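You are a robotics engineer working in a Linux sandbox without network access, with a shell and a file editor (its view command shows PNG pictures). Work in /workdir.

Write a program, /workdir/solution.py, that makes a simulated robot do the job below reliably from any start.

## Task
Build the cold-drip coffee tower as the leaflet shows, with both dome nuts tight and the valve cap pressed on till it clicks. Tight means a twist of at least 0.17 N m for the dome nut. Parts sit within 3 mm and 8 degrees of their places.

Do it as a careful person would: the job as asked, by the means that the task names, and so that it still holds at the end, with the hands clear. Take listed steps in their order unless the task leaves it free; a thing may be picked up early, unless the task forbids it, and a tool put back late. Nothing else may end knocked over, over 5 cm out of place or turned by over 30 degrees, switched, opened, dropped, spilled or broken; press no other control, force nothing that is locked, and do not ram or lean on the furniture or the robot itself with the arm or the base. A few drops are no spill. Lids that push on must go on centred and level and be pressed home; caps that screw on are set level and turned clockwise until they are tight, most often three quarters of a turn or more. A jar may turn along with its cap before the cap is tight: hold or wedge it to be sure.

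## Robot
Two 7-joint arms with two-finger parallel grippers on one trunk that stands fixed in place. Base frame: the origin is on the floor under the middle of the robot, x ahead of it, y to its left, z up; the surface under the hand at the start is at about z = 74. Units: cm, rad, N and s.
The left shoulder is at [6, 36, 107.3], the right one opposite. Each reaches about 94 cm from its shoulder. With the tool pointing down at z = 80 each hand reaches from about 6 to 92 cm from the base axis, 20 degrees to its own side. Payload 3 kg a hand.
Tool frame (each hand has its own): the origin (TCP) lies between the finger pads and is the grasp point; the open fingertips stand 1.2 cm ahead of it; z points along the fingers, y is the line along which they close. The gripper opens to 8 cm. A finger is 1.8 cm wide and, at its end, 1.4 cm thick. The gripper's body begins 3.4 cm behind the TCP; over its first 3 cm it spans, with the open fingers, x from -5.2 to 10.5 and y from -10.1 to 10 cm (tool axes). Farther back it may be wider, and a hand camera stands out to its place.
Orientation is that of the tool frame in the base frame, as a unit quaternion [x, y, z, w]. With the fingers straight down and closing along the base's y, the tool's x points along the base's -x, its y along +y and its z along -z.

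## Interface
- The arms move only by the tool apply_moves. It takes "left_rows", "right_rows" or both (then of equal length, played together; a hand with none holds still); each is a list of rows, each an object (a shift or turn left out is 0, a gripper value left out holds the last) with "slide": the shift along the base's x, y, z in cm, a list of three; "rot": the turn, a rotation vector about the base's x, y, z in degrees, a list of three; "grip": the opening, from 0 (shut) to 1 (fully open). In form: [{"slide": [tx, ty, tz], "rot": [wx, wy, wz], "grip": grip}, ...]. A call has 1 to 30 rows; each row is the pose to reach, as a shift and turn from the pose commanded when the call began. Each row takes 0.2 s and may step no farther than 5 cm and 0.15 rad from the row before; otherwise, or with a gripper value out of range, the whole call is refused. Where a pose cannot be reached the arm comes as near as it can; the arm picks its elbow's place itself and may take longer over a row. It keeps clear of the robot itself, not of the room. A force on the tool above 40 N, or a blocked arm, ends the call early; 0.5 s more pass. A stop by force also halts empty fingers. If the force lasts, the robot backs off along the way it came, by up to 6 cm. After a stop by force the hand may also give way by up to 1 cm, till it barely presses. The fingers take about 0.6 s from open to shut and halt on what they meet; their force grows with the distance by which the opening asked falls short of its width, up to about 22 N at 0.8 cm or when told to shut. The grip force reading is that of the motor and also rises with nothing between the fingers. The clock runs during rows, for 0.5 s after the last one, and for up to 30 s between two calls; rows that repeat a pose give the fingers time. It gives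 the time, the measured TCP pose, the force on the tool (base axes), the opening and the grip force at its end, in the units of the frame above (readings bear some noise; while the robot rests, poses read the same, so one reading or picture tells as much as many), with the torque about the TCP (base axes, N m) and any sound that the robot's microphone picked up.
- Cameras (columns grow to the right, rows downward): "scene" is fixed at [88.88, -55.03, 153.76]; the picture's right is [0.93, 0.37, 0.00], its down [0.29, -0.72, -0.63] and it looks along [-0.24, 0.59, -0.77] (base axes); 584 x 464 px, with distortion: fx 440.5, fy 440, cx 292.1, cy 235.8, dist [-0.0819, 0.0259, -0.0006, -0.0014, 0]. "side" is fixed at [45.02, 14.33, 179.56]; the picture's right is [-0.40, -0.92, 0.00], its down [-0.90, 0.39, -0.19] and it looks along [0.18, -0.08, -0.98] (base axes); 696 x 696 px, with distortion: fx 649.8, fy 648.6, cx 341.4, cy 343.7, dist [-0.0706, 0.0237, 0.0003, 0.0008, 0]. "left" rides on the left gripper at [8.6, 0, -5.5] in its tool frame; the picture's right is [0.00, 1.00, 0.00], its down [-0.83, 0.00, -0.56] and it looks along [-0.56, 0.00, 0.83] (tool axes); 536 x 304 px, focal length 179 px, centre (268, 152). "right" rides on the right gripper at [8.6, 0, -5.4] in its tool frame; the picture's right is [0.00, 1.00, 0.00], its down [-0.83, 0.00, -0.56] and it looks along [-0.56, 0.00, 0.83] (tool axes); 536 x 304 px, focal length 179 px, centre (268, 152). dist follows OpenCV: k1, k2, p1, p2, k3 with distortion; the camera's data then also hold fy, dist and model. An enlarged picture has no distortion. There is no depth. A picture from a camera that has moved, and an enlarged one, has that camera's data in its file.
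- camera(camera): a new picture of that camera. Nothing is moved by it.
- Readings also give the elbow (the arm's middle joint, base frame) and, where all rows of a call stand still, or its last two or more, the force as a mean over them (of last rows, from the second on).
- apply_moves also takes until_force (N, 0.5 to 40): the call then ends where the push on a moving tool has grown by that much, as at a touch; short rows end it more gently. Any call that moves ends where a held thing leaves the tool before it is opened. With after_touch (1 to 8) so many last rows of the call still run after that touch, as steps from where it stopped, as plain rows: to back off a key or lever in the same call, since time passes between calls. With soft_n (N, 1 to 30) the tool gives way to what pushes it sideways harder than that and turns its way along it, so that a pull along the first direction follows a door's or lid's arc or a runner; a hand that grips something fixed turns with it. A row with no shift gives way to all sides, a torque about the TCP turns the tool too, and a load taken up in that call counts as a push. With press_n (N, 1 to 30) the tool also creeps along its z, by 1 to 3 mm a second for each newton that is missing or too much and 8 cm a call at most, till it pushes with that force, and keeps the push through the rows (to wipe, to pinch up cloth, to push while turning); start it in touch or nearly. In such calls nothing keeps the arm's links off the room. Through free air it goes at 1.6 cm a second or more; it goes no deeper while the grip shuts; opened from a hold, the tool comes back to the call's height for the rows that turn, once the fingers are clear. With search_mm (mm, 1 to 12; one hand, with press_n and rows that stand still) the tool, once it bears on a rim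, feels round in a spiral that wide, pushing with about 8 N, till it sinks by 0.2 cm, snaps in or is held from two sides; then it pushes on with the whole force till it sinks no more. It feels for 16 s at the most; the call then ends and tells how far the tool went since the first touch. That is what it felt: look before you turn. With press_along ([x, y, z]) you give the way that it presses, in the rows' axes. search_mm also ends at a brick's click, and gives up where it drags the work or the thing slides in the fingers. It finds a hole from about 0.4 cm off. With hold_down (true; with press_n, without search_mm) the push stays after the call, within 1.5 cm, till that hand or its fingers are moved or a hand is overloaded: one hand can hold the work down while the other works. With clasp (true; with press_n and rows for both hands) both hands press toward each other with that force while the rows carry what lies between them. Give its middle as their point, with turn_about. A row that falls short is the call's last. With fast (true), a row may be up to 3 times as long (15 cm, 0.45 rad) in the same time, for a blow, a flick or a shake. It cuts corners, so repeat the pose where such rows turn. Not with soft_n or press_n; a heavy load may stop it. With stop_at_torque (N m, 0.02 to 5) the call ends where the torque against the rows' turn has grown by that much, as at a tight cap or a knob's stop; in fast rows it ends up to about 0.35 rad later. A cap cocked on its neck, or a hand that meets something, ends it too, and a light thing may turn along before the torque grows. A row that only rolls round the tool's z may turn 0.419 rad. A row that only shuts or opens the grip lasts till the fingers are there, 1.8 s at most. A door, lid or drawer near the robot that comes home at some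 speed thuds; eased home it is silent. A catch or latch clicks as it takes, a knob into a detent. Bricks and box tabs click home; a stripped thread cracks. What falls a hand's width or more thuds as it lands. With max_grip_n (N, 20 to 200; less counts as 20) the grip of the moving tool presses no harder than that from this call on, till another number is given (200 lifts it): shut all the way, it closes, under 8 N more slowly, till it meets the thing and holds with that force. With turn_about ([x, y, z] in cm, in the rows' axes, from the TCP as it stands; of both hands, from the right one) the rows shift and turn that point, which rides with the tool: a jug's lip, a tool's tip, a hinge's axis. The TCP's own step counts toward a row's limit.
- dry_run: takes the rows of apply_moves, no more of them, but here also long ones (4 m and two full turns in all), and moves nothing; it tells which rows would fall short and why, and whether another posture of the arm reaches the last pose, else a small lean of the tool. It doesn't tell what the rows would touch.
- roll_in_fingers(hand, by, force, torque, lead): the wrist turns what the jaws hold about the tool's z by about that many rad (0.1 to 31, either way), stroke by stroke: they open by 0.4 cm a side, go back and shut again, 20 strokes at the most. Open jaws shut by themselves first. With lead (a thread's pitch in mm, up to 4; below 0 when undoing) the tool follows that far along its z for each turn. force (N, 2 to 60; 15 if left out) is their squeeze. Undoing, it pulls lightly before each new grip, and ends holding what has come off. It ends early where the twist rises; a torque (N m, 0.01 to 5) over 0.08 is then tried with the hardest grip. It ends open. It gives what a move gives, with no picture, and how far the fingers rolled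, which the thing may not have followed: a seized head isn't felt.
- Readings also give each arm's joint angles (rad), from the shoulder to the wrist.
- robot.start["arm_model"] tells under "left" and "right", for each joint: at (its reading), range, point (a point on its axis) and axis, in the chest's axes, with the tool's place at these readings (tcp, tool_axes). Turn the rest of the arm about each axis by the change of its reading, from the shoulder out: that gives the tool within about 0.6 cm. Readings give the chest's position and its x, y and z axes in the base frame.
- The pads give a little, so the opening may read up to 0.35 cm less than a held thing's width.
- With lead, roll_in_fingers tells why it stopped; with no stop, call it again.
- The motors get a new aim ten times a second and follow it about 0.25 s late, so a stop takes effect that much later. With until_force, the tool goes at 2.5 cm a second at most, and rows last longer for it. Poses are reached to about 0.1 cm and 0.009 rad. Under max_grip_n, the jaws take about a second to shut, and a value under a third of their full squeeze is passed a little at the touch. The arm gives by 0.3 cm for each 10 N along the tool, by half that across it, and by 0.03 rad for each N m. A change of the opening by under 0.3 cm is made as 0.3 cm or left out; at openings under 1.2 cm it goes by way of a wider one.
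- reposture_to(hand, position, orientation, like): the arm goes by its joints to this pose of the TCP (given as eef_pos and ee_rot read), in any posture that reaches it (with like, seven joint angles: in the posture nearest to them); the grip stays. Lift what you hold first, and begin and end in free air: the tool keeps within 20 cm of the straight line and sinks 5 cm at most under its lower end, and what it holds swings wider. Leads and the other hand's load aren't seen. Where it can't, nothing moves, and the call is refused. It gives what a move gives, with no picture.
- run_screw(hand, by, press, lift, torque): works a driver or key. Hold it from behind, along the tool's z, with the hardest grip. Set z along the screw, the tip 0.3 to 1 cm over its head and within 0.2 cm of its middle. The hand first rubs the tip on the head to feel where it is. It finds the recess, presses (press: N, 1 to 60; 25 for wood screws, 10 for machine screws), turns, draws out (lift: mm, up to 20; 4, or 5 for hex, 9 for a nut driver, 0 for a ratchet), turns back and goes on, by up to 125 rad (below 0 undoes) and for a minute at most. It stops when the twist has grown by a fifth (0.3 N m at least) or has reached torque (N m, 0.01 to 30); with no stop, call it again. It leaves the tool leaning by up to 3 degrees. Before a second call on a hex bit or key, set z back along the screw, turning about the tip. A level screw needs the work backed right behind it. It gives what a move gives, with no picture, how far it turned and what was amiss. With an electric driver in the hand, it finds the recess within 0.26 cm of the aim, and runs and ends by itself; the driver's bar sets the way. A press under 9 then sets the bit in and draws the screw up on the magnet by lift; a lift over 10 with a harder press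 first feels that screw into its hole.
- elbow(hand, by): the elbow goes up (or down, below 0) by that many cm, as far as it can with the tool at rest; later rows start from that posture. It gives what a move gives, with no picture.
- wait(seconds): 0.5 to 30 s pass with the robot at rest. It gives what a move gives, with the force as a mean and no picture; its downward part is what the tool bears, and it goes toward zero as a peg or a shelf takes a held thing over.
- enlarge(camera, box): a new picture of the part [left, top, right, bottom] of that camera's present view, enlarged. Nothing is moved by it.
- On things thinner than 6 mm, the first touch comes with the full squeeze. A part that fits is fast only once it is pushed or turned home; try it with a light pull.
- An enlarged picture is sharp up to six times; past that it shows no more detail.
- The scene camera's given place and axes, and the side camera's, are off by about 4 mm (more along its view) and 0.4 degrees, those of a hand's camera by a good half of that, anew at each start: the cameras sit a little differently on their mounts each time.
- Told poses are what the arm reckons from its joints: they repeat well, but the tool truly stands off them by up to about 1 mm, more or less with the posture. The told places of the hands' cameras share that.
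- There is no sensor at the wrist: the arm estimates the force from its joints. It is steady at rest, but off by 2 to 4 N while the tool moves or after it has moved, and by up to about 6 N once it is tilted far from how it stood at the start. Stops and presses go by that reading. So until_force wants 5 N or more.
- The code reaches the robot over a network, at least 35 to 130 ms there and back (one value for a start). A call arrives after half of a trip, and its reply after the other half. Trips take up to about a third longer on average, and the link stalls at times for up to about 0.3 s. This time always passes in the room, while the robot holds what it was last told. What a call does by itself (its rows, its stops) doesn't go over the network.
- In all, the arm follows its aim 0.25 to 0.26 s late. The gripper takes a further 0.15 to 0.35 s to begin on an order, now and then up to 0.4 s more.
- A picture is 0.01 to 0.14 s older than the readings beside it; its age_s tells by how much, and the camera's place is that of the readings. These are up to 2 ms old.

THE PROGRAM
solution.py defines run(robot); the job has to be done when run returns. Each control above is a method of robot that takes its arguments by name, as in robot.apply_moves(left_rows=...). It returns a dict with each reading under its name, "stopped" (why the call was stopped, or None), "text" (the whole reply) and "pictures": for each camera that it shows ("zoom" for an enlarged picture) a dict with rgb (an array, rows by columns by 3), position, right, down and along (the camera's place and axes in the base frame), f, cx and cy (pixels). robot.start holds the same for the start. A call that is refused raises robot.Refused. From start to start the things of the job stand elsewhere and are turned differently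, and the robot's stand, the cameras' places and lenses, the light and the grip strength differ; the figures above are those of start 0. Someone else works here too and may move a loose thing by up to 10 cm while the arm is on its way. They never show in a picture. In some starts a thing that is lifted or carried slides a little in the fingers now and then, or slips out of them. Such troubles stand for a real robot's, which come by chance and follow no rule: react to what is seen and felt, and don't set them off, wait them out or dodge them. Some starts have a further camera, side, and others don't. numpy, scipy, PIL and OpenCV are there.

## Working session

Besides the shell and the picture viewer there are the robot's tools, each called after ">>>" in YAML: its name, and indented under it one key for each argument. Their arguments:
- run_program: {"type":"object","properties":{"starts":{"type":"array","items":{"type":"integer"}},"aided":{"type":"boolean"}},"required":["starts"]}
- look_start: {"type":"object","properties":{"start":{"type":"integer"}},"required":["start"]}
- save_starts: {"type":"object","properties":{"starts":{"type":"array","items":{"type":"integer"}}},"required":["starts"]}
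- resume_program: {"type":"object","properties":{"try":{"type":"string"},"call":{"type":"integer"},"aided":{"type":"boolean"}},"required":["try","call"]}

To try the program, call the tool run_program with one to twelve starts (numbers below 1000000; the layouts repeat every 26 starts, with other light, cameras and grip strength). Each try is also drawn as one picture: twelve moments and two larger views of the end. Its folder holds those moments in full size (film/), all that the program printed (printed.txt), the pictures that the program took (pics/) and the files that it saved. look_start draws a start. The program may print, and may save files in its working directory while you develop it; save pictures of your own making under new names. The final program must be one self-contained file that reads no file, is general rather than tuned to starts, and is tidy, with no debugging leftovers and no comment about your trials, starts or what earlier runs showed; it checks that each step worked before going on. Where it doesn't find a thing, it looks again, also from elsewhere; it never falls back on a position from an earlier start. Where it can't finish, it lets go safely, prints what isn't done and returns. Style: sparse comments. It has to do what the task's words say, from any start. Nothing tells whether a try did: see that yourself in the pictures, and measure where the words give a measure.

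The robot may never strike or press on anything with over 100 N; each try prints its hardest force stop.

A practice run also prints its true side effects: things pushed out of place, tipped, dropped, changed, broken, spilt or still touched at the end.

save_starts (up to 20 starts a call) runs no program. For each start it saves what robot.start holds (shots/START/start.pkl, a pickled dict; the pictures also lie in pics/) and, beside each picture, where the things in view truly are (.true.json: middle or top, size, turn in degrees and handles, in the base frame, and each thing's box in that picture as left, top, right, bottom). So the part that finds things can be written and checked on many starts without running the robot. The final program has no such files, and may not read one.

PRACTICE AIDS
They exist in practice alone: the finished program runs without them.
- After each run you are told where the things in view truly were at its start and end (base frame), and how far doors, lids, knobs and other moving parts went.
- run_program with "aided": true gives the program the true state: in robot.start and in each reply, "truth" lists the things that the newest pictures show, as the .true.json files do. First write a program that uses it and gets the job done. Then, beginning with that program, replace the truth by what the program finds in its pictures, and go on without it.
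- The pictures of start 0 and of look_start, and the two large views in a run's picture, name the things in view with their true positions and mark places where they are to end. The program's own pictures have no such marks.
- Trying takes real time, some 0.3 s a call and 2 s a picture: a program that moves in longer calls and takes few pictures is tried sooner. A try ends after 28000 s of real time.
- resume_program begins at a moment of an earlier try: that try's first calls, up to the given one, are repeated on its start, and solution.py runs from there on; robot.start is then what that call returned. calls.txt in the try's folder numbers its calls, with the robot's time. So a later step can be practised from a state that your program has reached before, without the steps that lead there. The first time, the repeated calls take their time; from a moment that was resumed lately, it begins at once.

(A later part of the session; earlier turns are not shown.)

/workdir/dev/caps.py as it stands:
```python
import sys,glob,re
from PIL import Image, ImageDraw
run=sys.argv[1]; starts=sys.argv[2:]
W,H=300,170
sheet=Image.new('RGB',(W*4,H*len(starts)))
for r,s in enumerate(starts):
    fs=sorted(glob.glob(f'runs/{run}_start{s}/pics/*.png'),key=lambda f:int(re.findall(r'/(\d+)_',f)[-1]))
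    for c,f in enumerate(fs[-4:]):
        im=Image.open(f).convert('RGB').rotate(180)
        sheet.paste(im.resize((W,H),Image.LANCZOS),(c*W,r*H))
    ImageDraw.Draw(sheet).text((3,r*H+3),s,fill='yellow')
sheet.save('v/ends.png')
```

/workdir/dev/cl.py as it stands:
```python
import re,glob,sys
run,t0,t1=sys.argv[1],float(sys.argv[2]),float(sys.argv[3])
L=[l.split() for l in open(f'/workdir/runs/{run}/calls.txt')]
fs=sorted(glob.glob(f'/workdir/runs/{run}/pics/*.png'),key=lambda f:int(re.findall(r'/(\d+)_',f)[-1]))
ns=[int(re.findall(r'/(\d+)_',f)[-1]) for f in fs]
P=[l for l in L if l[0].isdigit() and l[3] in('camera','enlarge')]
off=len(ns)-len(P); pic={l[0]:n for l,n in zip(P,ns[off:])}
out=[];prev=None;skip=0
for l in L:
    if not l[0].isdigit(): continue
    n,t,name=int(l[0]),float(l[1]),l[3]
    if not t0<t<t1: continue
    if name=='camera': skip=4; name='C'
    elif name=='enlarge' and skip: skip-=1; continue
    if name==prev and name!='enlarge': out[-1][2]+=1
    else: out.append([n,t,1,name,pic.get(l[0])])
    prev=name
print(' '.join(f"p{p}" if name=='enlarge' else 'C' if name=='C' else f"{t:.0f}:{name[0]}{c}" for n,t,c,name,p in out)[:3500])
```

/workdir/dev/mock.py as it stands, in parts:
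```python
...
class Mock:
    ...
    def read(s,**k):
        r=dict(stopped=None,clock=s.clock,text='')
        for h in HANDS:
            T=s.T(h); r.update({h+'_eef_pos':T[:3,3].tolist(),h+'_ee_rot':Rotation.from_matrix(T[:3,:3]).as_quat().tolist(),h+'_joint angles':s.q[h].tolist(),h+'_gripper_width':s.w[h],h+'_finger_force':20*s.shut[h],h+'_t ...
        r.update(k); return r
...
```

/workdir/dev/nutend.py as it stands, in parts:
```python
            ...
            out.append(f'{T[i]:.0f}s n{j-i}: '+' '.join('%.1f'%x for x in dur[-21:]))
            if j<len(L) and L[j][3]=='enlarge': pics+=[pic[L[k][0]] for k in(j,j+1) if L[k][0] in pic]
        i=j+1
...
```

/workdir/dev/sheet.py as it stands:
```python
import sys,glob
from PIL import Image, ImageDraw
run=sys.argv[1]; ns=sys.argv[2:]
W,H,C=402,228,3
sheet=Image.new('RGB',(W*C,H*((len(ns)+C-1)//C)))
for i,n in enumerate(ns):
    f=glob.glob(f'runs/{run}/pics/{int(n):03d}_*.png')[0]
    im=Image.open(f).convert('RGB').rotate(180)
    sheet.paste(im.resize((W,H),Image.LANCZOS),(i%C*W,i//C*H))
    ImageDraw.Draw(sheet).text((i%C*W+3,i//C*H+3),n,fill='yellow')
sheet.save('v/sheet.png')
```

>>> run_program:
  starts: [269,270,271,272,273,274,275,276,277]

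```text
start 269: the program ran to its end; ended at 1488 s after 1014 calls; force stops 0; side effects: none; picture: runs/041_start269/film.png
truly, at the start (base frame, cm): tower base middle [62.5, 2.0, 76.1], turned 85.0 degrees; lower post middle [74.7, -17.3, 81.8], turned -99.0 degrees; upper post middle [73.3, -26.4, 81.1], turned -99.0 degrees; tower shelf middle [50.7, -26.1, 76.0], turned -92.0 degrees; lower post middle [74.0, -21.9, 81.8], turned -99.0 degrees; upper post middle [72.6, -31.0, 81.1], turned -99.0 degrees; tower shelf middle [59.7, -26.5, 76.0], turned -92.0 degrees; coffee flask middle [58.7, 22.1, 77.9], turned -144.0 degrees; flask funnel middle [51.0, -1.5, 74.8], turned -169.0 degrees; brew glass middle [87.6, 20.4, 78.2], turned 27.0 degrees; water tank middle [75.6, -6.1, 78.8], turned 45.0 degrees; filter disc middle [50.2, 27.4, 76.2], turned -166.0 degrees; drip sieve middle [45.4, 9.3, 74.7], turned 47.0 degrees; valve needle middle [71.8, -35.6, 79.8], turned -99.0 degrees; tank lid middle [43.5, 18.5, 74.8], turned 67.0 degrees; dome nut middle [58.2, -13.1, 74.9], turned -117.0 degrees
truly, at the end (base frame, cm): tower base middle [62.5, 2.0, 76.1], turned 85.0 degrees; lower post middle [63.1, 8.8, 83.6], turned -6.0 degrees; upper post middle [61.9, -4.7, 95.1], turned -95.0 degrees; tower shelf middle [62.5, 2.0, 88.4], turned -95.0 degrees; lower post middle [61.9, -4.7, 83.6], turned -5.0 degrees; upper post middle [63.1, 8.7, 95.1], turned -6.0 degrees; tower shelf middle [62.5, 2.0, 99.6], turned -95.0 degrees; coffee flask middle [62.4, 2.0, 80.2], turned -166.0 degrees; flask funnel middle [62.3, 2.0, 84.1], turned -174.0 degrees; brew glass middle [62.5, 2.0, 90.6], turned 36.0 degrees; water tank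 middle [62.5, 2.0, 102.4], turned 54.0 degrees; filter disc middle [62.4, 2.0, 91.7], turned 171.0 degrees; drip sieve middle [62.5, 1.9, 94.9], turned 28.0 degrees; valve needle middle [62.5, 2.0, 104.2], turned -65.0 degrees; tank lid middle [62.4, 2.0, 107.3], turned 31.0 degrees; dome nut middle [63.1, 8.7, 101.1], turned -134.0 degrees
Trouble: the flask is no longer where it was

start 270: the program ran to its end; ended at 1457 s after 1027 calls; force stops 0; side effects: none; picture: runs/041_start270/film.png
truly, at the start (base frame, cm): tower base middle [63.4, -3.1, 76.1], turned 22.0 degrees; lower post middle [75.4, -18.8, 81.8], turned -90.0 degrees; upper post middle [75.4, -28.0, 81.1], turned -90.0 degrees; tower shelf middle [53.7, -47.3, 74.6], turned -8.0 degrees; lower post middle [75.4, -23.4, 81.8], turned -90.0 degrees; upper post middle [75.4, -32.6, 81.1], turned -90.0 degrees; tower shelf middle [65.4, -30.7, 76.0], turned -90.0 degrees; coffee flask middle [67.0, 26.6, 77.9], turned -17.0 degrees; flask funnel middle [54.8, 25.3, 74.8], turned 146.0 degrees; brew glass middle [81.2, 27.6, 76.6], turned -1.0 degrees; water tank middle [81.5, 7.2, 79.6], turned -87.0 degrees; filter disc middle [54.9, -20.8, 76.2], turned -173.0 degrees; drip sieve middle [47.6, -13.1, 74.7], turned -17.0 degrees; valve needle middle [75.4, -37.3, 79.8], turned -90.0 degrees; tank lid middle [56.0, 15.3, 74.8], turned 128.0 degrees; dome nut middle [48.1, 3.7, 74.9], turned -78.0 degrees
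truly, at the end (base frame, cm): tower base middle [63.4, -3.1, 76.1], turned 22.0 degrees; lower post middle [69.7, -0.6, 83.6], turned -159.0 degrees; upper post middle [57.1, -5.6, 95.1], turned -69.0 degrees; tower shelf middle [63.4, -3.1, 99.6], turned 21.0 degrees; lower post middle [57.1, -5.6, 83.6], turned 21.0 degrees; upper post middle [69.7, -0.7, 95.1], turned 21.0 degrees; tower shelf middle [63.5, -3.1, 88.4], turned -159.0 degrees; coffee flask middle [63.4, -3.1, 80.2], turned -41.0 degrees; flask funnel middle [63.5, -3.1, 84.1], turned 123.0 degrees; brew glass middle [63.5, -3.1, 90.6], turned -15.0 degrees; water tank middle [63.5, -3.1, 102.4], turned -108.0 degrees; filter disc middle [63.5, -3.0, 91.7], turned -167.0 degrees; drip sieve middle [63.5, -3.0, 94.9], turned -10.0 degrees; valve needle middle [63.5, -3.1, 104.2], turned -53.0 degrees; tank lid middle [63.5, -3.2, 107.3], turned 106.0 degrees; dome nut middle [57.1, -5.6, 101.1], turned -121.0 degrees
Trouble: stopped in row 5 (left hand): the held thing left the tool; the commanded pose is now the measured one

start 271: the program ran to its end; ended at 1736 s after 1217 calls; force stops 0; side effects: none; picture: runs/041_start271/film.png
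truly, at the start (base frame, cm): tower base middle [64.5, 6.2, 76.1], turned 45.0 degrees; lower post middle [75.4, -9.0, 81.8], turned -97.0 degrees; upper post middle [74.2, -18.1, 81.1], turned -97.0 degrees; tower shelf middle [52.9, -16.0, 76.0], turned -81.0 degrees; lower post middle [74.8, -13.6, 81.8], turned -97.0 degrees; upper post middle [73.7, -22.7, 81.1], turned -97.0 degrees; tower shelf middle [39.5, -32.0, 74.6], turned -119.0 degrees; coffee flask middle [59.8, 38.3, 77.9], turned 164.0 degrees; flask funnel middle [51.1, 38.1, 74.8], turned 6.0 degrees; brew glass middle [40.1, 38.6, 78.2], turned 176.0 degrees; water tank middle [77.2, 24.6, 78.8], turned 90.0 degrees; filter disc middle [42.0, 27.5, 76.2], turned -102.0 degrees; drip sieve middle [79.3, 40.4, 74.7], turned 50.0 degrees; valve needle middle [73.1, -27.4, 79.8], turned -97.0 degrees; tank lid middle [57.0, 29.0, 74.8], turned -93.0 degrees; dome nut middle [60.9, -25.5, 74.9], turned 111.0 degrees
truly, at the end (base frame, cm): tower base middle [64.5, 6.2, 76.1], turned 45.0 degrees; lower post middle [69.2, 11.0, 83.6], turned -135.0 degrees; upper post middle [59.7, 1.4, 95.1], turned -45.0 degrees; tower shelf middle [64.5, 6.2, 88.4], turned -135.0 degrees; lower post middle [59.7, 1.4, 83.6], turned -45.0 degrees; upper post middle [69.3, 11.0, 95.1], turned -136.0 degrees; tower shelf middle [64.5, 6.2, 99.6], turned -135.0 degrees; coffee flask middle [64.5, 6.2, 80.2], turned 135.0 degrees; flask funnel middle [64.5, 6.1, 84.1], turned -23.0 degrees; brew glass middle [64.6, 6.3, 90.6], turned 116.0 degrees; water tank middle [64.5, 6.1, 102.4], turned 91.0 degrees; filter disc middle [64.6, 6.2, 91.7], turned -131.0 degrees; drip sieve middle [64.6, 6.2, 94.9], turned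 24.0 degrees; valve needle middle [64.6, 6.1, 104.2], turned -74.0 degrees; tank lid middle [64.5, 6.1, 107.3], turned -122.0 degrees; dome nut middle [69.3, 11.0, 101.1], turned 119.0 degrees
Trouble: stopped in row 6 (right hand): the held thing left the tool; the commanded pose is now the measured one
Trouble: stopped in row 7 (left hand): the held thing left the tool; the commanded pose is now the measured one
Trouble: stopped in row 15 (right hand): the held thing left the tool; the commanded pose is now the measured one

start 272: the program ran to its end; ended at 1535 s after 1065 calls; force stops 0; side effects: none; picture: runs/041_start272/film.png
truly, at the start (base frame, cm): tower base middle [68.3, 1.7, 76.1], turned -93.0 degrees; lower post middle [76.0, -12.8, 81.8], turned -84.0 degrees; upper post middle [77.0, -21.9, 81.1], turned -84.0 degrees; tower shelf middle [52.4, -32.6, 74.6], turned -34.0 degrees; lower post middle [76.5, -17.4, 81.8], turned -84.0 degrees; upper post middle [77.5, -26.5, 81.1], turned -84.0 degrees; tower shelf middle [66.3, -22.6, 76.0], turned -81.0 degrees; coffee flask middle [61.6, 36.7, 77.9], turned 4.0 degrees; flask funnel middle [51.0, 30.0, 74.8], turned 133.0 degrees; brew glass middle [86.8, 35.9, 78.2], turned -42.0 degrees; water tank middle [88.8, 21.1, 76.8], turned 89.0 degrees; filter disc middle [58.4, 21.5, 76.2], turned 97.0 degrees; drip sieve middle [81.8, 4.1, 74.7], turned 0.0 degrees; valve needle middle [78.0, -31.2, 79.8], turned -84.0 degrees; tank lid middle [66.0, 20.5, 74.8], turned 11.0 degrees; dome nut middle [59.3, 1.6, 74.9], turned 86.0 degrees
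truly, at the end (base frame, cm): tower base middle [68.3, 1.7, 76.1], turned -93.0 degrees; lower post middle [67.9, -5.1, 83.6], turned -93.0 degrees; upper post middle [67.9, -5.1, 95.1], turned -93.0 degrees; tower shelf middle [68.3, 1.7, 99.6], turned 87.0 degrees; lower post middle [68.6, 8.4, 83.6], turned -3.0 degrees; upper post middle [68.7, 8.4, 95.1], turned -3.0 degrees; tower shelf middle [68.3, 1.7, 88.4], turned -93.0 degrees; coffee flask middle [68.3, 1.7, 80.2], turned -29.0 degrees; flask funnel middle [68.3, 1.7, 84.1], turned 100.0 degrees; brew glass middle [68.3, 1.7, 90.6], turned -60.0 degrees; water tank middle [68.2, 1.6, 102.4], turned -55.0 degrees; filter disc middle [68.3, 1.7, 91.7], turned 78.0 degrees; drip sieve middle [68.4, 1.7, 94.9], turned -18.0 degrees; valve needle middle [68.2, 1.6, 104.2], turned -63.0 degrees; tank lid middle [68.2, 1.6, 107.3], turned -26.0 degrees; dome nut middle [67.9, -5.1, 101.1], turned 61.0 degrees
Trouble: the funnel is no longer where it was

start 273: the program ran to its end; ended at 1615 s after 1133 calls; force stops 0; side effects: none; picture: runs/041_start273/film.png
truly, at the start (base frame, cm): tower base middle [60.5, -15.1, 76.1], turned -90.0 degrees; lower post middle [78.6, -26.7, 81.8], turned -95.0 degrees; upper post middle [77.7, -35.9, 81.1], turned -95.0 degrees; tower shelf middle [56.1, -42.0, 75.8], turned -94.0 degrees; lower post middle [78.1, -31.3, 81.8], turned -95.0 degrees; upper post middle [77.3, -40.5, 81.1], turned -95.0 degrees; tower shelf middle [65.5, -36.6, 76.0], turned -93.0 degrees; coffee flask middle [48.0, 7.6, 77.9], turned -73.0 degrees; flask funnel middle [51.8, 16.5, 74.8], turned 58.0 degrees; brew glass middle [59.4, 2.9, 78.2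], turned -149.0 degrees; water tank middle [80.9, -2.9, 78.8], turned -179.0 degrees; filter disc middle [46.2, -34.1, 76.2], turned 133.0 degrees; drip sieve middle [80.2, -15.1, 74.7], turned 13.0 degrees; valve needle middle [76.9, -45.1, 79.8], turned -95.0 degrees; tank lid middle [66.0, 19.9, 74.8], turned 14.0 degrees; dome nut middle [47.7, -47.8, 74.9], turned -67.0 degrees
truly, at the end (base frame, cm): tower base middle [60.5, -15.1, 76.1], turned -90.0 degrees; lower post middle [60.6, -21.9, 83.6], turned -90.0 degrees; upper post middle [60.5, -21.8, 95.1], turned -90.0 degrees; tower shelf middle [60.5, -15.1, 88.4], turned -90.0 degrees; lower post middle [60.4, -8.3, 83.6], turned 0.0 degrees; upper post middle [60.5, -8.3, 95.1], turned 0.0 degrees; tower shelf middle [60.5, -15.1, 99.6], turned -90.0 degrees; coffee flask middle [60.6, -15.1, 80.2], turned -102.0 degrees; flask funnel middle [60.5, -15.1, 84.1], turned 43.0 degrees; brew glass middle [60.6, -15.2, 90.6], turned 151.0 degrees; water tank middle [60.5, -15.1, 102.4], turned 166.0 degrees; filter disc middle [60.6, -15.2, 91.7], turned 166.0 degrees; drip sieve middle [60.6, -15.2, 94.9], turned -1.0 degrees; valve needle middle [60.5, -15.1, 104.2], turned -59.0 degrees; tank lid middle [60.5, -15.1, 107.3], turned 1.0 degrees; dome nut middle [60.5, -8.3, 101.1], turned -37.0 degrees
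Trouble: the cap is not in the fingers

start 274: the program ran to its end; ended at 1750 s after 1229 calls; force stops 0; side effects: none; picture: runs/041_start274/film.png
truly, at the start (base frame, cm): tower base middle [69.4, -4.9, 76.1], turned -89.0 degrees; lower post middle [78.6, -18.9, 81.8], turned -87.0 degrees; upper post middle [79.0, -28.1, 81.1], turned -87.0 degrees; tower shelf middle [50.6, -41.7, 74.6], turned 112.0 degrees; lower post middle [78.8, -23.5, 81.8], turned -87.0 degrees; upper post middle [79.3, -32.6, 81.1], turned -87.0 degrees; tower shelf middle [62.9, -38.1, 75.9], turned -85.0 degrees; coffee flask middle [65.4, 20.0, 77.9], turned 12.0 degrees; flask funnel middle [52.7, 27.2, 74.8], turned -164.0 degrees; brew glass middle [81.3, 3.7, 78.2], turned -5.0 degrees; water tank middle [48.6, 16.5, 78.8], turned 136.0 degrees; filter disc middle [59.7, 11.3, 76.2], turned 153.0 degrees; drip sieve middle [57.5, 3.7, 74.7], turned 4.0 degrees; valve needle middle [79.5, -37.3, 79.8], turned -87.0 degrees; tank lid middle [57.8, -14.3, 74.8], turned -125.0 degrees; dome nut middle [49.7, -8.0, 74.9], turned -91.0 degrees
truly, at the end (base frame, cm): tower base middle [69.4, -4.9, 76.1], turned -89.0 degrees; lower post middle [69.5, -11.7, 83.6], turned -90.0 degrees; upper post middle [69.5, -11.7, 95.1], turned -89.0 degrees; tower shelf middle [69.5, -4.9, 99.6], turned 91.0 degrees; lower post middle [69.3, 1.9, 83.6], turned 1.0 degrees; upper post middle [69.4, 1.9, 95.1], turned 0.0 degrees; tower shelf middle [69.4, -4.9, 88.4], turned -89.0 degrees; coffee flask middle [69.4, -4.9, 80.2], turned -2.0 degrees; flask funnel middle [69.4, -4.9, 84.1], turned 179.0 degrees; brew glass middle [69.4, -5.0, 90.6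], turned -19.0 degrees; water tank middle [69.5, -4.9, 102.4], turned 107.0 degrees; filter disc middle [69.5, -5.0, 91.7], turned 155.0 degrees; drip sieve middle [69.4, -4.9, 94.9], turned -10.0 degrees; valve needle middle [69.5, -5.0, 104.2], turned -51.0 degrees; tank lid middle [69.5, -5.0, 107.3], turned -97.0 degrees; dome nut middle [69.4, 1.9, 101.1], turned -126.0 degrees
Trouble: the lid does not go into its seat

start 275: the program ran to its end; ended at 1403 s after 945 calls; force stops 0; side effects: none; picture: runs/041_start275/film.png
truly, at the start (base frame, cm): tower base middle [47.1, -3.7, 76.1], turned -77.0 degrees; lower post middle [74.3, -25.9, 81.8], turned -88.0 degrees; upper post middle [74.6, -35.1, 81.1], turned -88.0 degrees; tower shelf middle [48.1, -49.5, 74.6], turned 27.0 degrees; lower post middle [74.5, -30.5, 81.8], turned -88.0 degrees; upper post middle [74.7, -39.7, 81.1], turned -88.0 degrees; tower shelf middle [57.6, -32.4, 75.9], turned -5.0 degrees; coffee flask middle [60.1, 12.4, 77.9], turned 19.0 degrees; flask funnel middle [59.5, 21.2, 74.8], turned -141.0 degrees; brew glass middle [73.4, 26.2, 78.2], turned 103.0 degrees; water tank middle [65.6, -6.4, 78.8], turned -130.0 degrees; filter disc middle [60.9, -18.3, 76.2], turned -158.0 degrees; drip sieve middle [77.5, -12.8, 74.7], turned 128.0 degrees; valve needle middle [74.9, -44.4, 79.8], turned -88.0 degrees; tank lid middle [49.5, 23.0, 74.8], turned 148.0 degrees; dome nut middle [50.3, -18.4, 74.9], turned -68.0 degrees
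truly, at the end (base frame, cm): tower base middle [47.1, -3.7, 76.1], turned -77.0 degrees; lower post middle [48.7, -10.3, 83.6], turned -77.0 degrees; upper post middle [48.6, -10.3, 95.1], turned -77.0 degrees; tower shelf middle [47.1, -3.6, 88.4], turned 103.0 degrees; lower post middle [45.5, 2.9, 83.6], turned 14.0 degrees; upper post middle [45.6, 2.9, 95.1], turned 13.0 degrees; tower shelf middle [47.1, -3.7, 99.6], turned -77.0 degrees; coffee flask middle [47.1, -3.7, 80.2], turned 16.0 degrees; flask funnel middle [47.1, -3.8, 84.1], turned -172.0 degrees; brew glass middle [47.2, -3.7, 90.6], turned 57.0 degrees; water tank middle [47.0, -3.7, 102.4], turned -116.0 degrees; filter disc middle [47.2, -3.8, 91.7], turned -146.0 degrees; drip sieve middle [47.1, -3.7, 94.9], turned 143.0 degrees; valve needle middle [47.0, -3.7, 104.2], turned -32.0 degrees; tank lid middle [47.1, -3.7, 107.3], turned 110.0 degrees; dome nut middle [45.6, 2.9, 101.1], turned -79.0 degrees

start 276: the program ran to its end; ended at 1540 s after 982 calls; force stops 0; side effects: none; picture: runs/041_start276/film.png
truly, at the start (base frame, cm): tower base middle [64.5, 15.2, 76.1], turned 90.0 degrees; lower post middle [75.5, -2.8, 81.8], turned -83.0 degrees; upper post middle [76.6, -11.9, 81.1], turned -83.0 degrees; tower shelf middle [51.3, -16.6, 75.7], turned -143.0 degrees; lower post middle [76.1, -7.3, 81.8], turned -83.0 degrees; upper post middle [77.2, -16.5, 81.1], turned -83.0 degrees; tower shelf middle [63.7, -21.0, 76.0], turned -89.0 degrees; coffee flask middle [52.5, 37.0, 77.9], turned -33.0 degrees; flask funnel middle [62.6, 36.2, 74.8], turned -91.0 degrees; brew glass middle [85.3, 47.6, 76.5], turned 106.0 degrees; water tank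 middle [54.4, 9.7, 78.8], turned -78.0 degrees; filter disc middle [48.2, -0.4, 76.2], turned 155.0 degrees; drip sieve middle [78.3, 7.1, 74.7], turned 34.0 degrees; valve needle middle [77.8, -21.1, 79.8], turned -83.0 degrees; tank lid middle [47.0, 26.7, 74.8], turned 76.0 degrees; dome nut middle [58.5, 0.5, 74.9], turned 164.0 degrees
truly, at the end (base frame, cm): tower base middle [64.5, 15.2, 76.1], turned 90.0 degrees; lower post middle [64.6, 22.0, 83.6], turned 0.0 degrees; upper post middle [64.5, 8.4, 95.1], turned -91.0 degrees; tower shelf middle [64.6, 15.2, 99.6], turned -90.0 degrees; lower post middle [64.5, 8.4, 83.6], turned 0.0 degrees; upper post middle [64.6, 22.0, 95.1], turned 179.0 degrees; tower shelf middle [64.6, 15.2, 88.4], turned -90.0 degrees; coffee flask middle [64.6, 15.2, 80.2], turned -64.0 degrees; flask funnel middle [64.6, 15.3, 84.1], turned -107.0 degrees; brew glass middle [64.6, 15.1, 90.6], turned 78.0 degrees; water tank middle [64.5, 15.2, 102.4], turned -63.0 degrees; filter disc middle [64.6, 15.1, 91.7], turned 169.0 degrees; drip sieve middle [64.5, 15.2, 94.9], turned 18.0 degrees; valve needle middle [64.5, 15.1, 104.2], turned -46.0 degrees; tank lid middle [64.6, 15.1, 107.3], turned 112.0 degrees; dome nut middle [64.6, 22.0, 101.1], turned 85.0 degrees

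start 277: the program ran to its end; ended at 1489 s after 957 calls; force stops 0; side effects: none; picture: runs/041_start277/film.png
truly, at the start (base frame, cm): tower base middle [76.2, 6.5, 76.1], turned -95.0 degrees; lower post middle [80.3, -11.1, 81.8], turned -83.0 degrees; upper post middle [81.5, -20.3, 81.1], turned -83.0 degrees; tower shelf middle [59.2, -34.0, 74.6], turned -99.0 degrees; lower post middle [80.9, -15.7, 81.8], turned -83.0 degrees; upper post middle [82.1, -24.8, 81.1], turned -83.0 degrees; tower shelf middle [65.7, -15.2, 75.7], turned -175.0 degrees; coffee flask middle [70.8, 23.5, 77.9], turned -110.0 degrees; flask funnel middle [68.2, 37.8, 74.8], turned 98.0 degrees; brew glass middle [58.8, 25.1, 78.2], turned -152.0 degrees; water tank middle [94.5, 29.1, 76.9], turned 90.0 degrees; filter disc middle [64.0, 6.8, 76.2], turned -23.0 degrees; drip sieve middle [56.9, 37.2, 74.7], turned -136.0 degrees; valve needle middle [82.7, -29.5, 79.8], turned -83.0 degrees; tank lid middle [55.6, 11.5, 74.8], turned 10.0 degrees; dome nut middle [51.5, -11.0, 74.9], turned -112.0 degrees
truly, at the end (base frame, cm): tower base middle [76.2, 6.5, 76.1], turned -95.0 degrees; lower post middle [76.8, 13.3, 83.6], turned -95.0 degrees; upper post middle [75.7, -0.2, 95.1], turned -95.0 degrees; tower shelf middle [76.3, 6.5, 99.6], turned -95.0 degrees; lower post middle [75.7, -0.2, 83.6], turned -6.0 degrees; upper post middle [76.9, 13.3, 95.1], turned 174.0 degrees; tower shelf middle [76.3, 6.5, 88.4], turned -95.0 degrees; coffee flask middle [76.2, 6.4, 80.2], turned -114.0 degrees; flask funnel middle [76.2, 6.5, 84.1], turned 63.0 degrees; brew glass middle [76.4, 6.5, 90.6], turned -156.0 degrees; water tank middle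 [76.3, 6.5, 102.4], turned 47.0 degrees; filter disc middle [76.4, 6.5, 91.7], turned -13.0 degrees; drip sieve middle [76.4, 6.5, 94.9], turned -171.0 degrees; valve needle middle [76.3, 6.4, 104.2], turned -50.0 degrees; tank lid middle [76.3, 6.4, 107.3], turned 34.0 degrees; dome nut middle [76.9, 13.3, 101.1], turned -137.0 degrees
```

```bash
cd /workdir; grep -l -E "Not done|felt to go" runs/041_start*/printed.txt; python3 dev/caps.py 041 269 270 271 272 273 274 275 276 277; python3 - <<'E'
s=open('/workdir/dev/nutend.py').read()
s=s.replace("if j<len(L) and L[j][3]=='enlarge': pics+=[pic[L[k][0]] for k in(j,j+1) if L[k][0] in pic]","pics+=[pic[l[0]] for l in L[j:j+6] if l[3]=='enlarge'][:2]")
open('/workdir/dev/nutend.py','w').write(s)
E
python3 dev/nutend.py 041 269 270 271 272 273 274 275 276 277
```

```text
269 778s n94: 1.2 0.7 1.0 0.9 1.0 0.8 1.1 1.2 1.2 1.0 1.1 1.3 1.0 1.0 1.2 3.1 1.2 1.4 1.2 1.7 2.9
    1066s n98: 1.0 0.8 1.1 1.1 0.9 0.8 1.2 1.0 1.2 0.8 1.1 1.1 1.2 1.0 1.2 3.1 1.2 1.4 1.2 1.8 3.2
270 679s n80: 0.9 0.8 1.1 1.1 1.0 0.9 1.2 1.2 1.2 0.9 1.0 1.2 1.2 0.9 1.2 3.2 1.1 1.4 1.0 1.7 3.6
    1026s n109: 1.1 0.8 1.1 0.9 1.2 0.8 1.1 1.0 1.2 0.7 1.2 0.9 1.0 0.8 1.3 3.2 1.2 1.3 1.2 1.8 3.8
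271 732s n130: 1.2 0.7 1.2 1.0 1.1 1.0 1.1 1.0 1.1 0.9 1.2 0.9 1.3 0.8 1.2 3.2 1.2 1.3 1.2 2.0 3.4
    1187s n98: 1.2 1.2 1.4 2.2 0.9 1.2 1.2 2.4 1.0 1.4 1.1 1.0 1.1 0.8 1.2 3.2 1.0 1.3 1.2 2.0 3.8
272 839s n84: 0.9 0.9 1.2 1.2 0.9 0.9 1.2 1.2 1.2 1.2 1.2 1.2 1.2 0.9 1.2 3.1 1.2 1.3 1.1 1.8 3.0
    1119s n86: 1.1 1.4 1.1 0.9 0.9 0.7 1.4 0.8 1.0 0.7 1.2 0.8 0.9 0.8 1.1 3.2 1.1 1.4 1.1 1.9 3.1
273 871s n90: 1.2 0.8 1.1 1.0 1.0 0.7 1.2 1.1 1.0 0.9 1.2 1.1 1.0 1.0 1.2 3.1 1.2 1.4 1.1 2.0 4.1
    1142s n134: 1.2 0.9 1.2 1.2 1.2 0.9 1.2 1.3 1.1 1.0 1.2 1.2 1.0 1.1 1.1 3.2 1.0 1.4 1.1 1.8 2.2
274 760s n154: 1.2 1.1 1.2 1.3 1.1 1.1 1.2 1.3 1.3 1.0 1.2 1.5 1.2 1.2 1.3 3.2 1.2 1.5 1.0 2.1 3.5
    1119s n138: 1.2 0.9 1.2 1.1 1.3 0.8 1.2 1.0 1.2 0.9 1.2 0.8 1.1 0.8 1.5 3.2 1.0 1.4 1.3 1.8 2.9
275 675s n90: 1.2 1.3 1.2 1.7 0.9 1.6 1.1 0.9 0.9 0.8 1.2 0.9 1.1 0.8 1.1 3.2 1.2 1.3 1.2 1.9 3.6
    952s n103: 0.7 1.4 0.9 1.2 0.8 1.1 1.0 1.1 0.8 1.1 1.1 1.1 1.0 1.1 3.2 1.0 1.3 1.0 1.9 2.4 6.3
276 776s n95: 0.8 1.2 1.3 1.2 0.8 1.2 1.2 1.4 1.1 1.2 1.2 1.0 1.0 1.2 3.2 1.2 1.4 1.2 2.1 1.5 6.6
    1088s n101: 1.2 0.8 1.4 1.1 1.3 1.0 1.2 1.4 1.2 1.4 1.2 1.5 1.2 1.2 1.2 3.2 1.1 1.4 1.2 2.0 4.1
277 705s n103: 1.0 1.3 0.9 1.2 0.8 1.2 1.0 1.0 0.8 1.2 1.0 1.0 0.8 1.2 3.2 1.2 1.4 1.2 1.9 1.6 6.5
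    1017s n114: 1.2 0.9 1.2 0.9 1.2 0.8 1.3 0.9 1.4 0.8 1.0 1.0 1.0 0.8 1.2 3.2 1.2 1.5 1.2 1.8 3.7
```

View /workdir/v/ends.png

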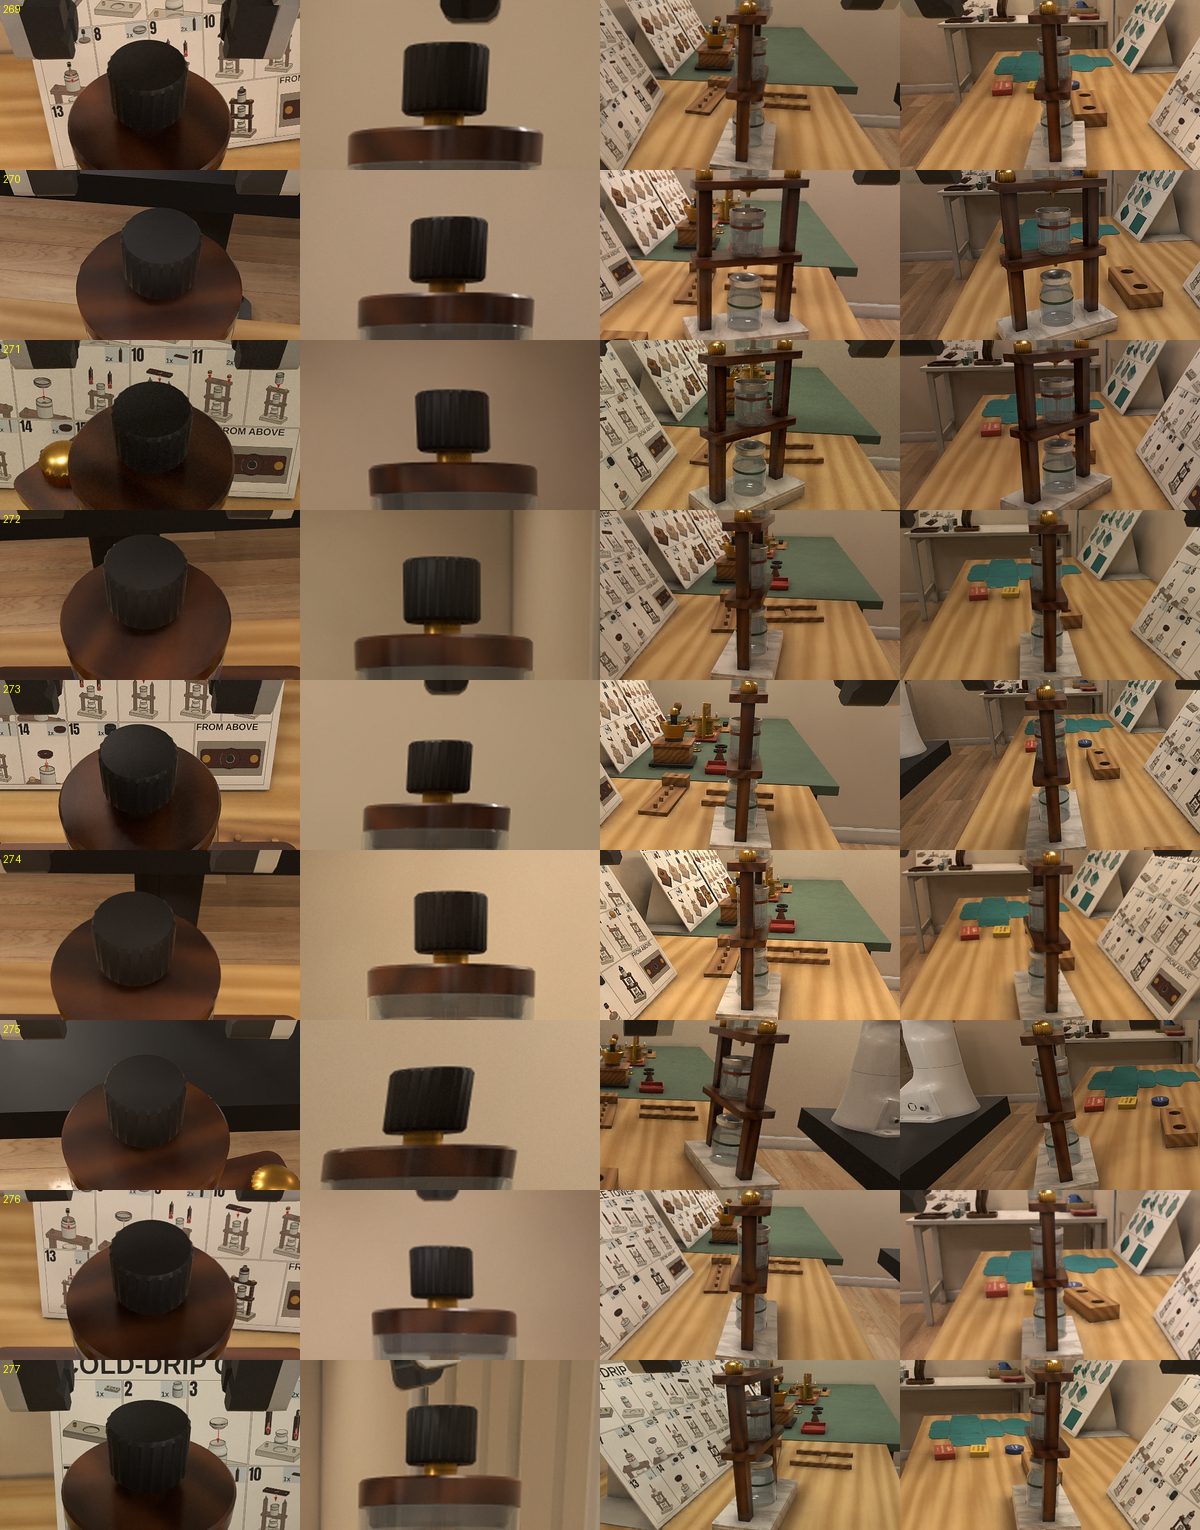

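View /workdir/v/nuts.png

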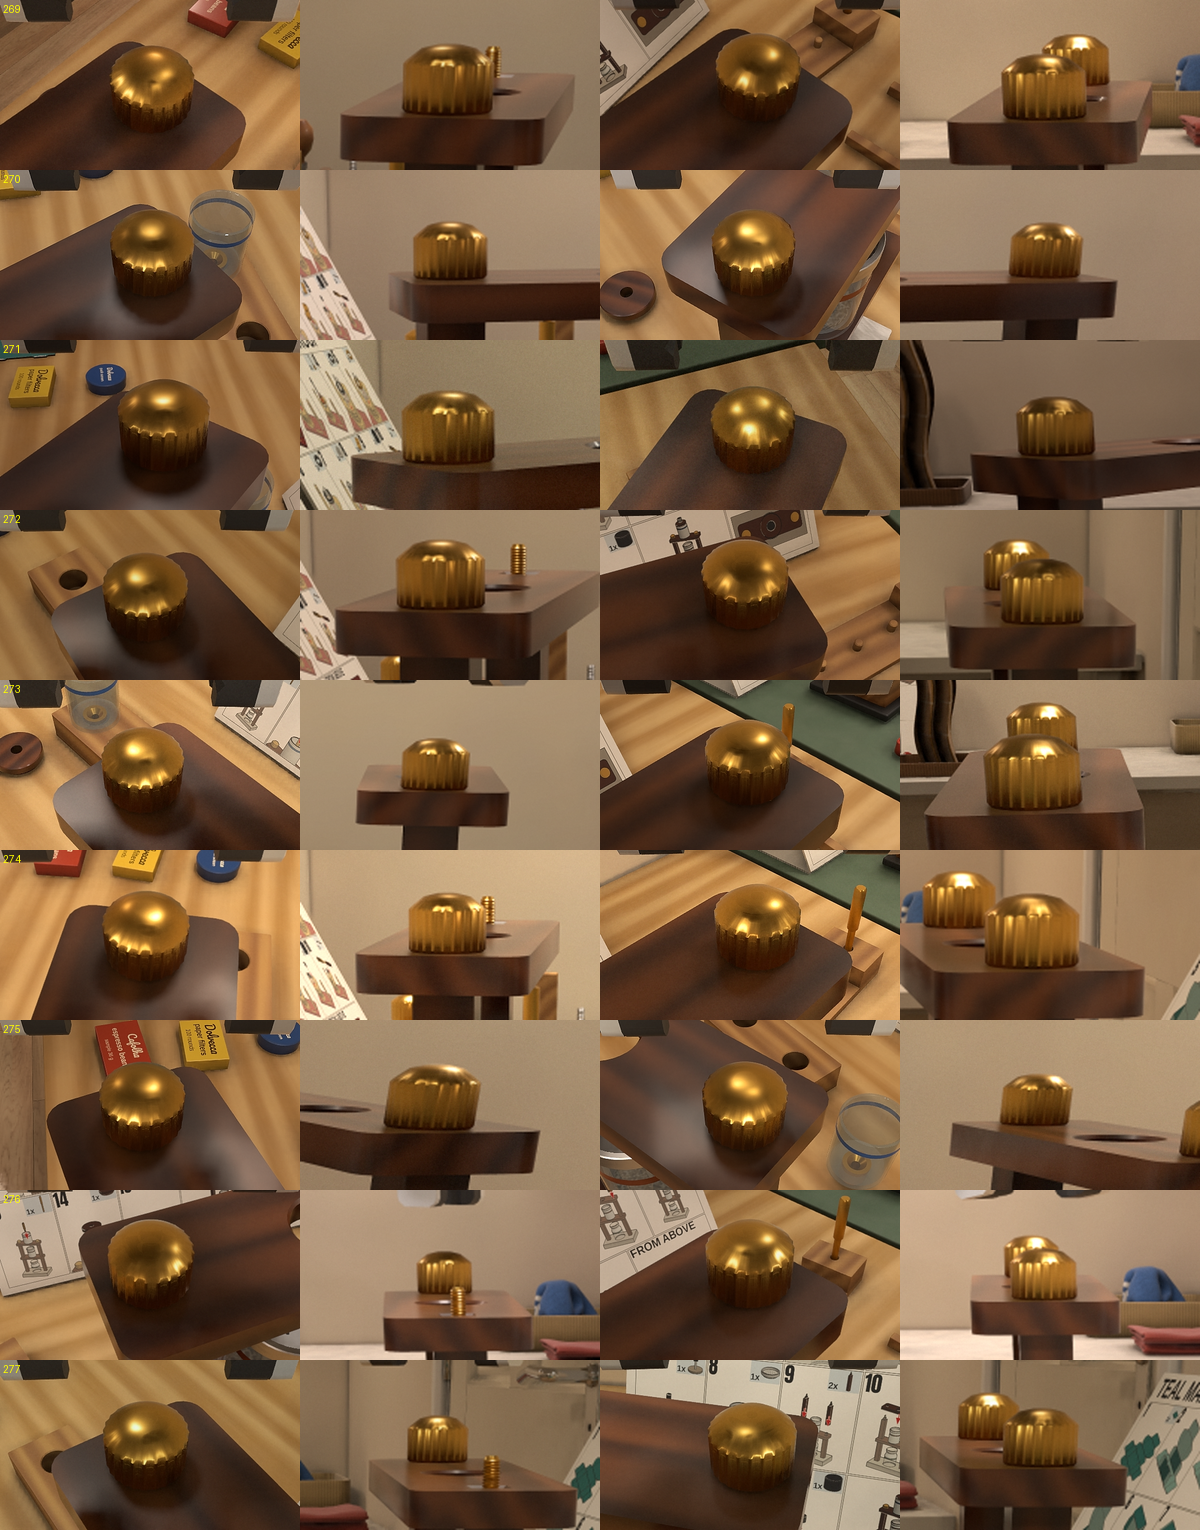

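```bash
cd /workdir && python3 dev/cl.py 041_start274 1450 1760; echo; python3 dev/cl.py 041_start273 1480 1620; echo; python3 dev/cl.py 040_start263 100 330
```

```text
1451:a1 p1024 p1025 1455:a4 p1030 p1031 1462:a7 p1039 p1040 1476:a2 p1044 p1045 p1046 1479:a1 p1048 p1049 1481:a7 p1057 p1058 1496:a4 1502:r1 p1064 p1065 1506:a4 p1070 p1071 1512:a9 p1081 p1082 1527:a2 p1085 p1086 p1087 1532:a1 p1089 p1090 1538:a5 p1096 p1097 1549:a5 p1103 p1104 1559:a5 p1111 p1112 1569:a4 p1117 p1118 1574:a5 p1124 p1125 1585:a5 p1131 p1132 1591:a7 p1140 p1141 1603:a5 p1147 p1148 1612:a6 C 1627:a1 C 1630:a1 C 1635:a1 C 1640:a2 1644:r1 1645:a1 1647:r1 p1204 p1205 1652:a4 p1210 p1211 1660:a7 p1219 p1220 1671:a3 p1224 p1225 p1226 1678:a1 p1228 p1229 1681:a4 p1234 p1235 1685:a6 p1242 p1243 1694:a5 1702:r1 p1250 p1251 1705:a2 p1254 p1255 1712:a9 p1265 p1266 1727:a2 p1270 p1271 p1272 1732:a1 p1274 p1275 1734:a7 p1283 p1284 1744:a2 p1287 p1288

1481:a9 p1077 p1078 1496:a2 p1082 p1083 p1084 1500:a1 p1086 p1087 1501:a7 p1095 p1096 1516:a4 1522:r1 p1102 p1103 1527:a1 p1105 p1106 1529:a9 p1116 p1117 1545:a2 p1120 p1121 p1122 1549:a1 p1124 p1125 1550:a4 p1130 p1131 1555:a6 p1138 p1139 1563:a2 1570:r1 p1143 p1144 1573:a5 p1151 p1152 1580:a9 p1162 p1163 1591:a3 p1167 p1168 p1169 1598:a1 p1171 p1172 1599:a6 p1179 p1180 1607:a5 1614:r1 p1187 p1188

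101:a1 p87 102:a1 p89 104:a4 p95 116:a1 p98 121:a1 122:r1 p102 157:a1 p105 p106 158:a8 p116 p117 172:a2 p120 p121 174:a5 p128 p129 186:a3 C 195:a1 C 198:a1 C 203:a1 C 208:a2 212:r1 213:a1 214:r1 233:a5 p190 p191 242:a9 p202 p203 254:a3 p207 p208 259:a4 p214 p215 268:a5 p222 p223 280:a9 p233 p234 293:a2 p238 p239 p240 295:a1 p242 p243 297:a6 p250 p251 308:a2 p255 p256 315:a7 p264 p265 328:a2 p268 p269 p270
```

```bash
cd /workdir && python3 dev/sheet.py 041_start274 1081 1082 1085 1087 1089 1090 1096 1097 1103 1104 1111 1112 1140 1141 1147 1148 1224 1226; cp v/sheet.png v/s274.png; python3 dev/sheet.py 040_start263 202 203 207 208 214 215 222 223 233 234 238 240 242 243 250 251 255 256
```

```text
(no output)
```

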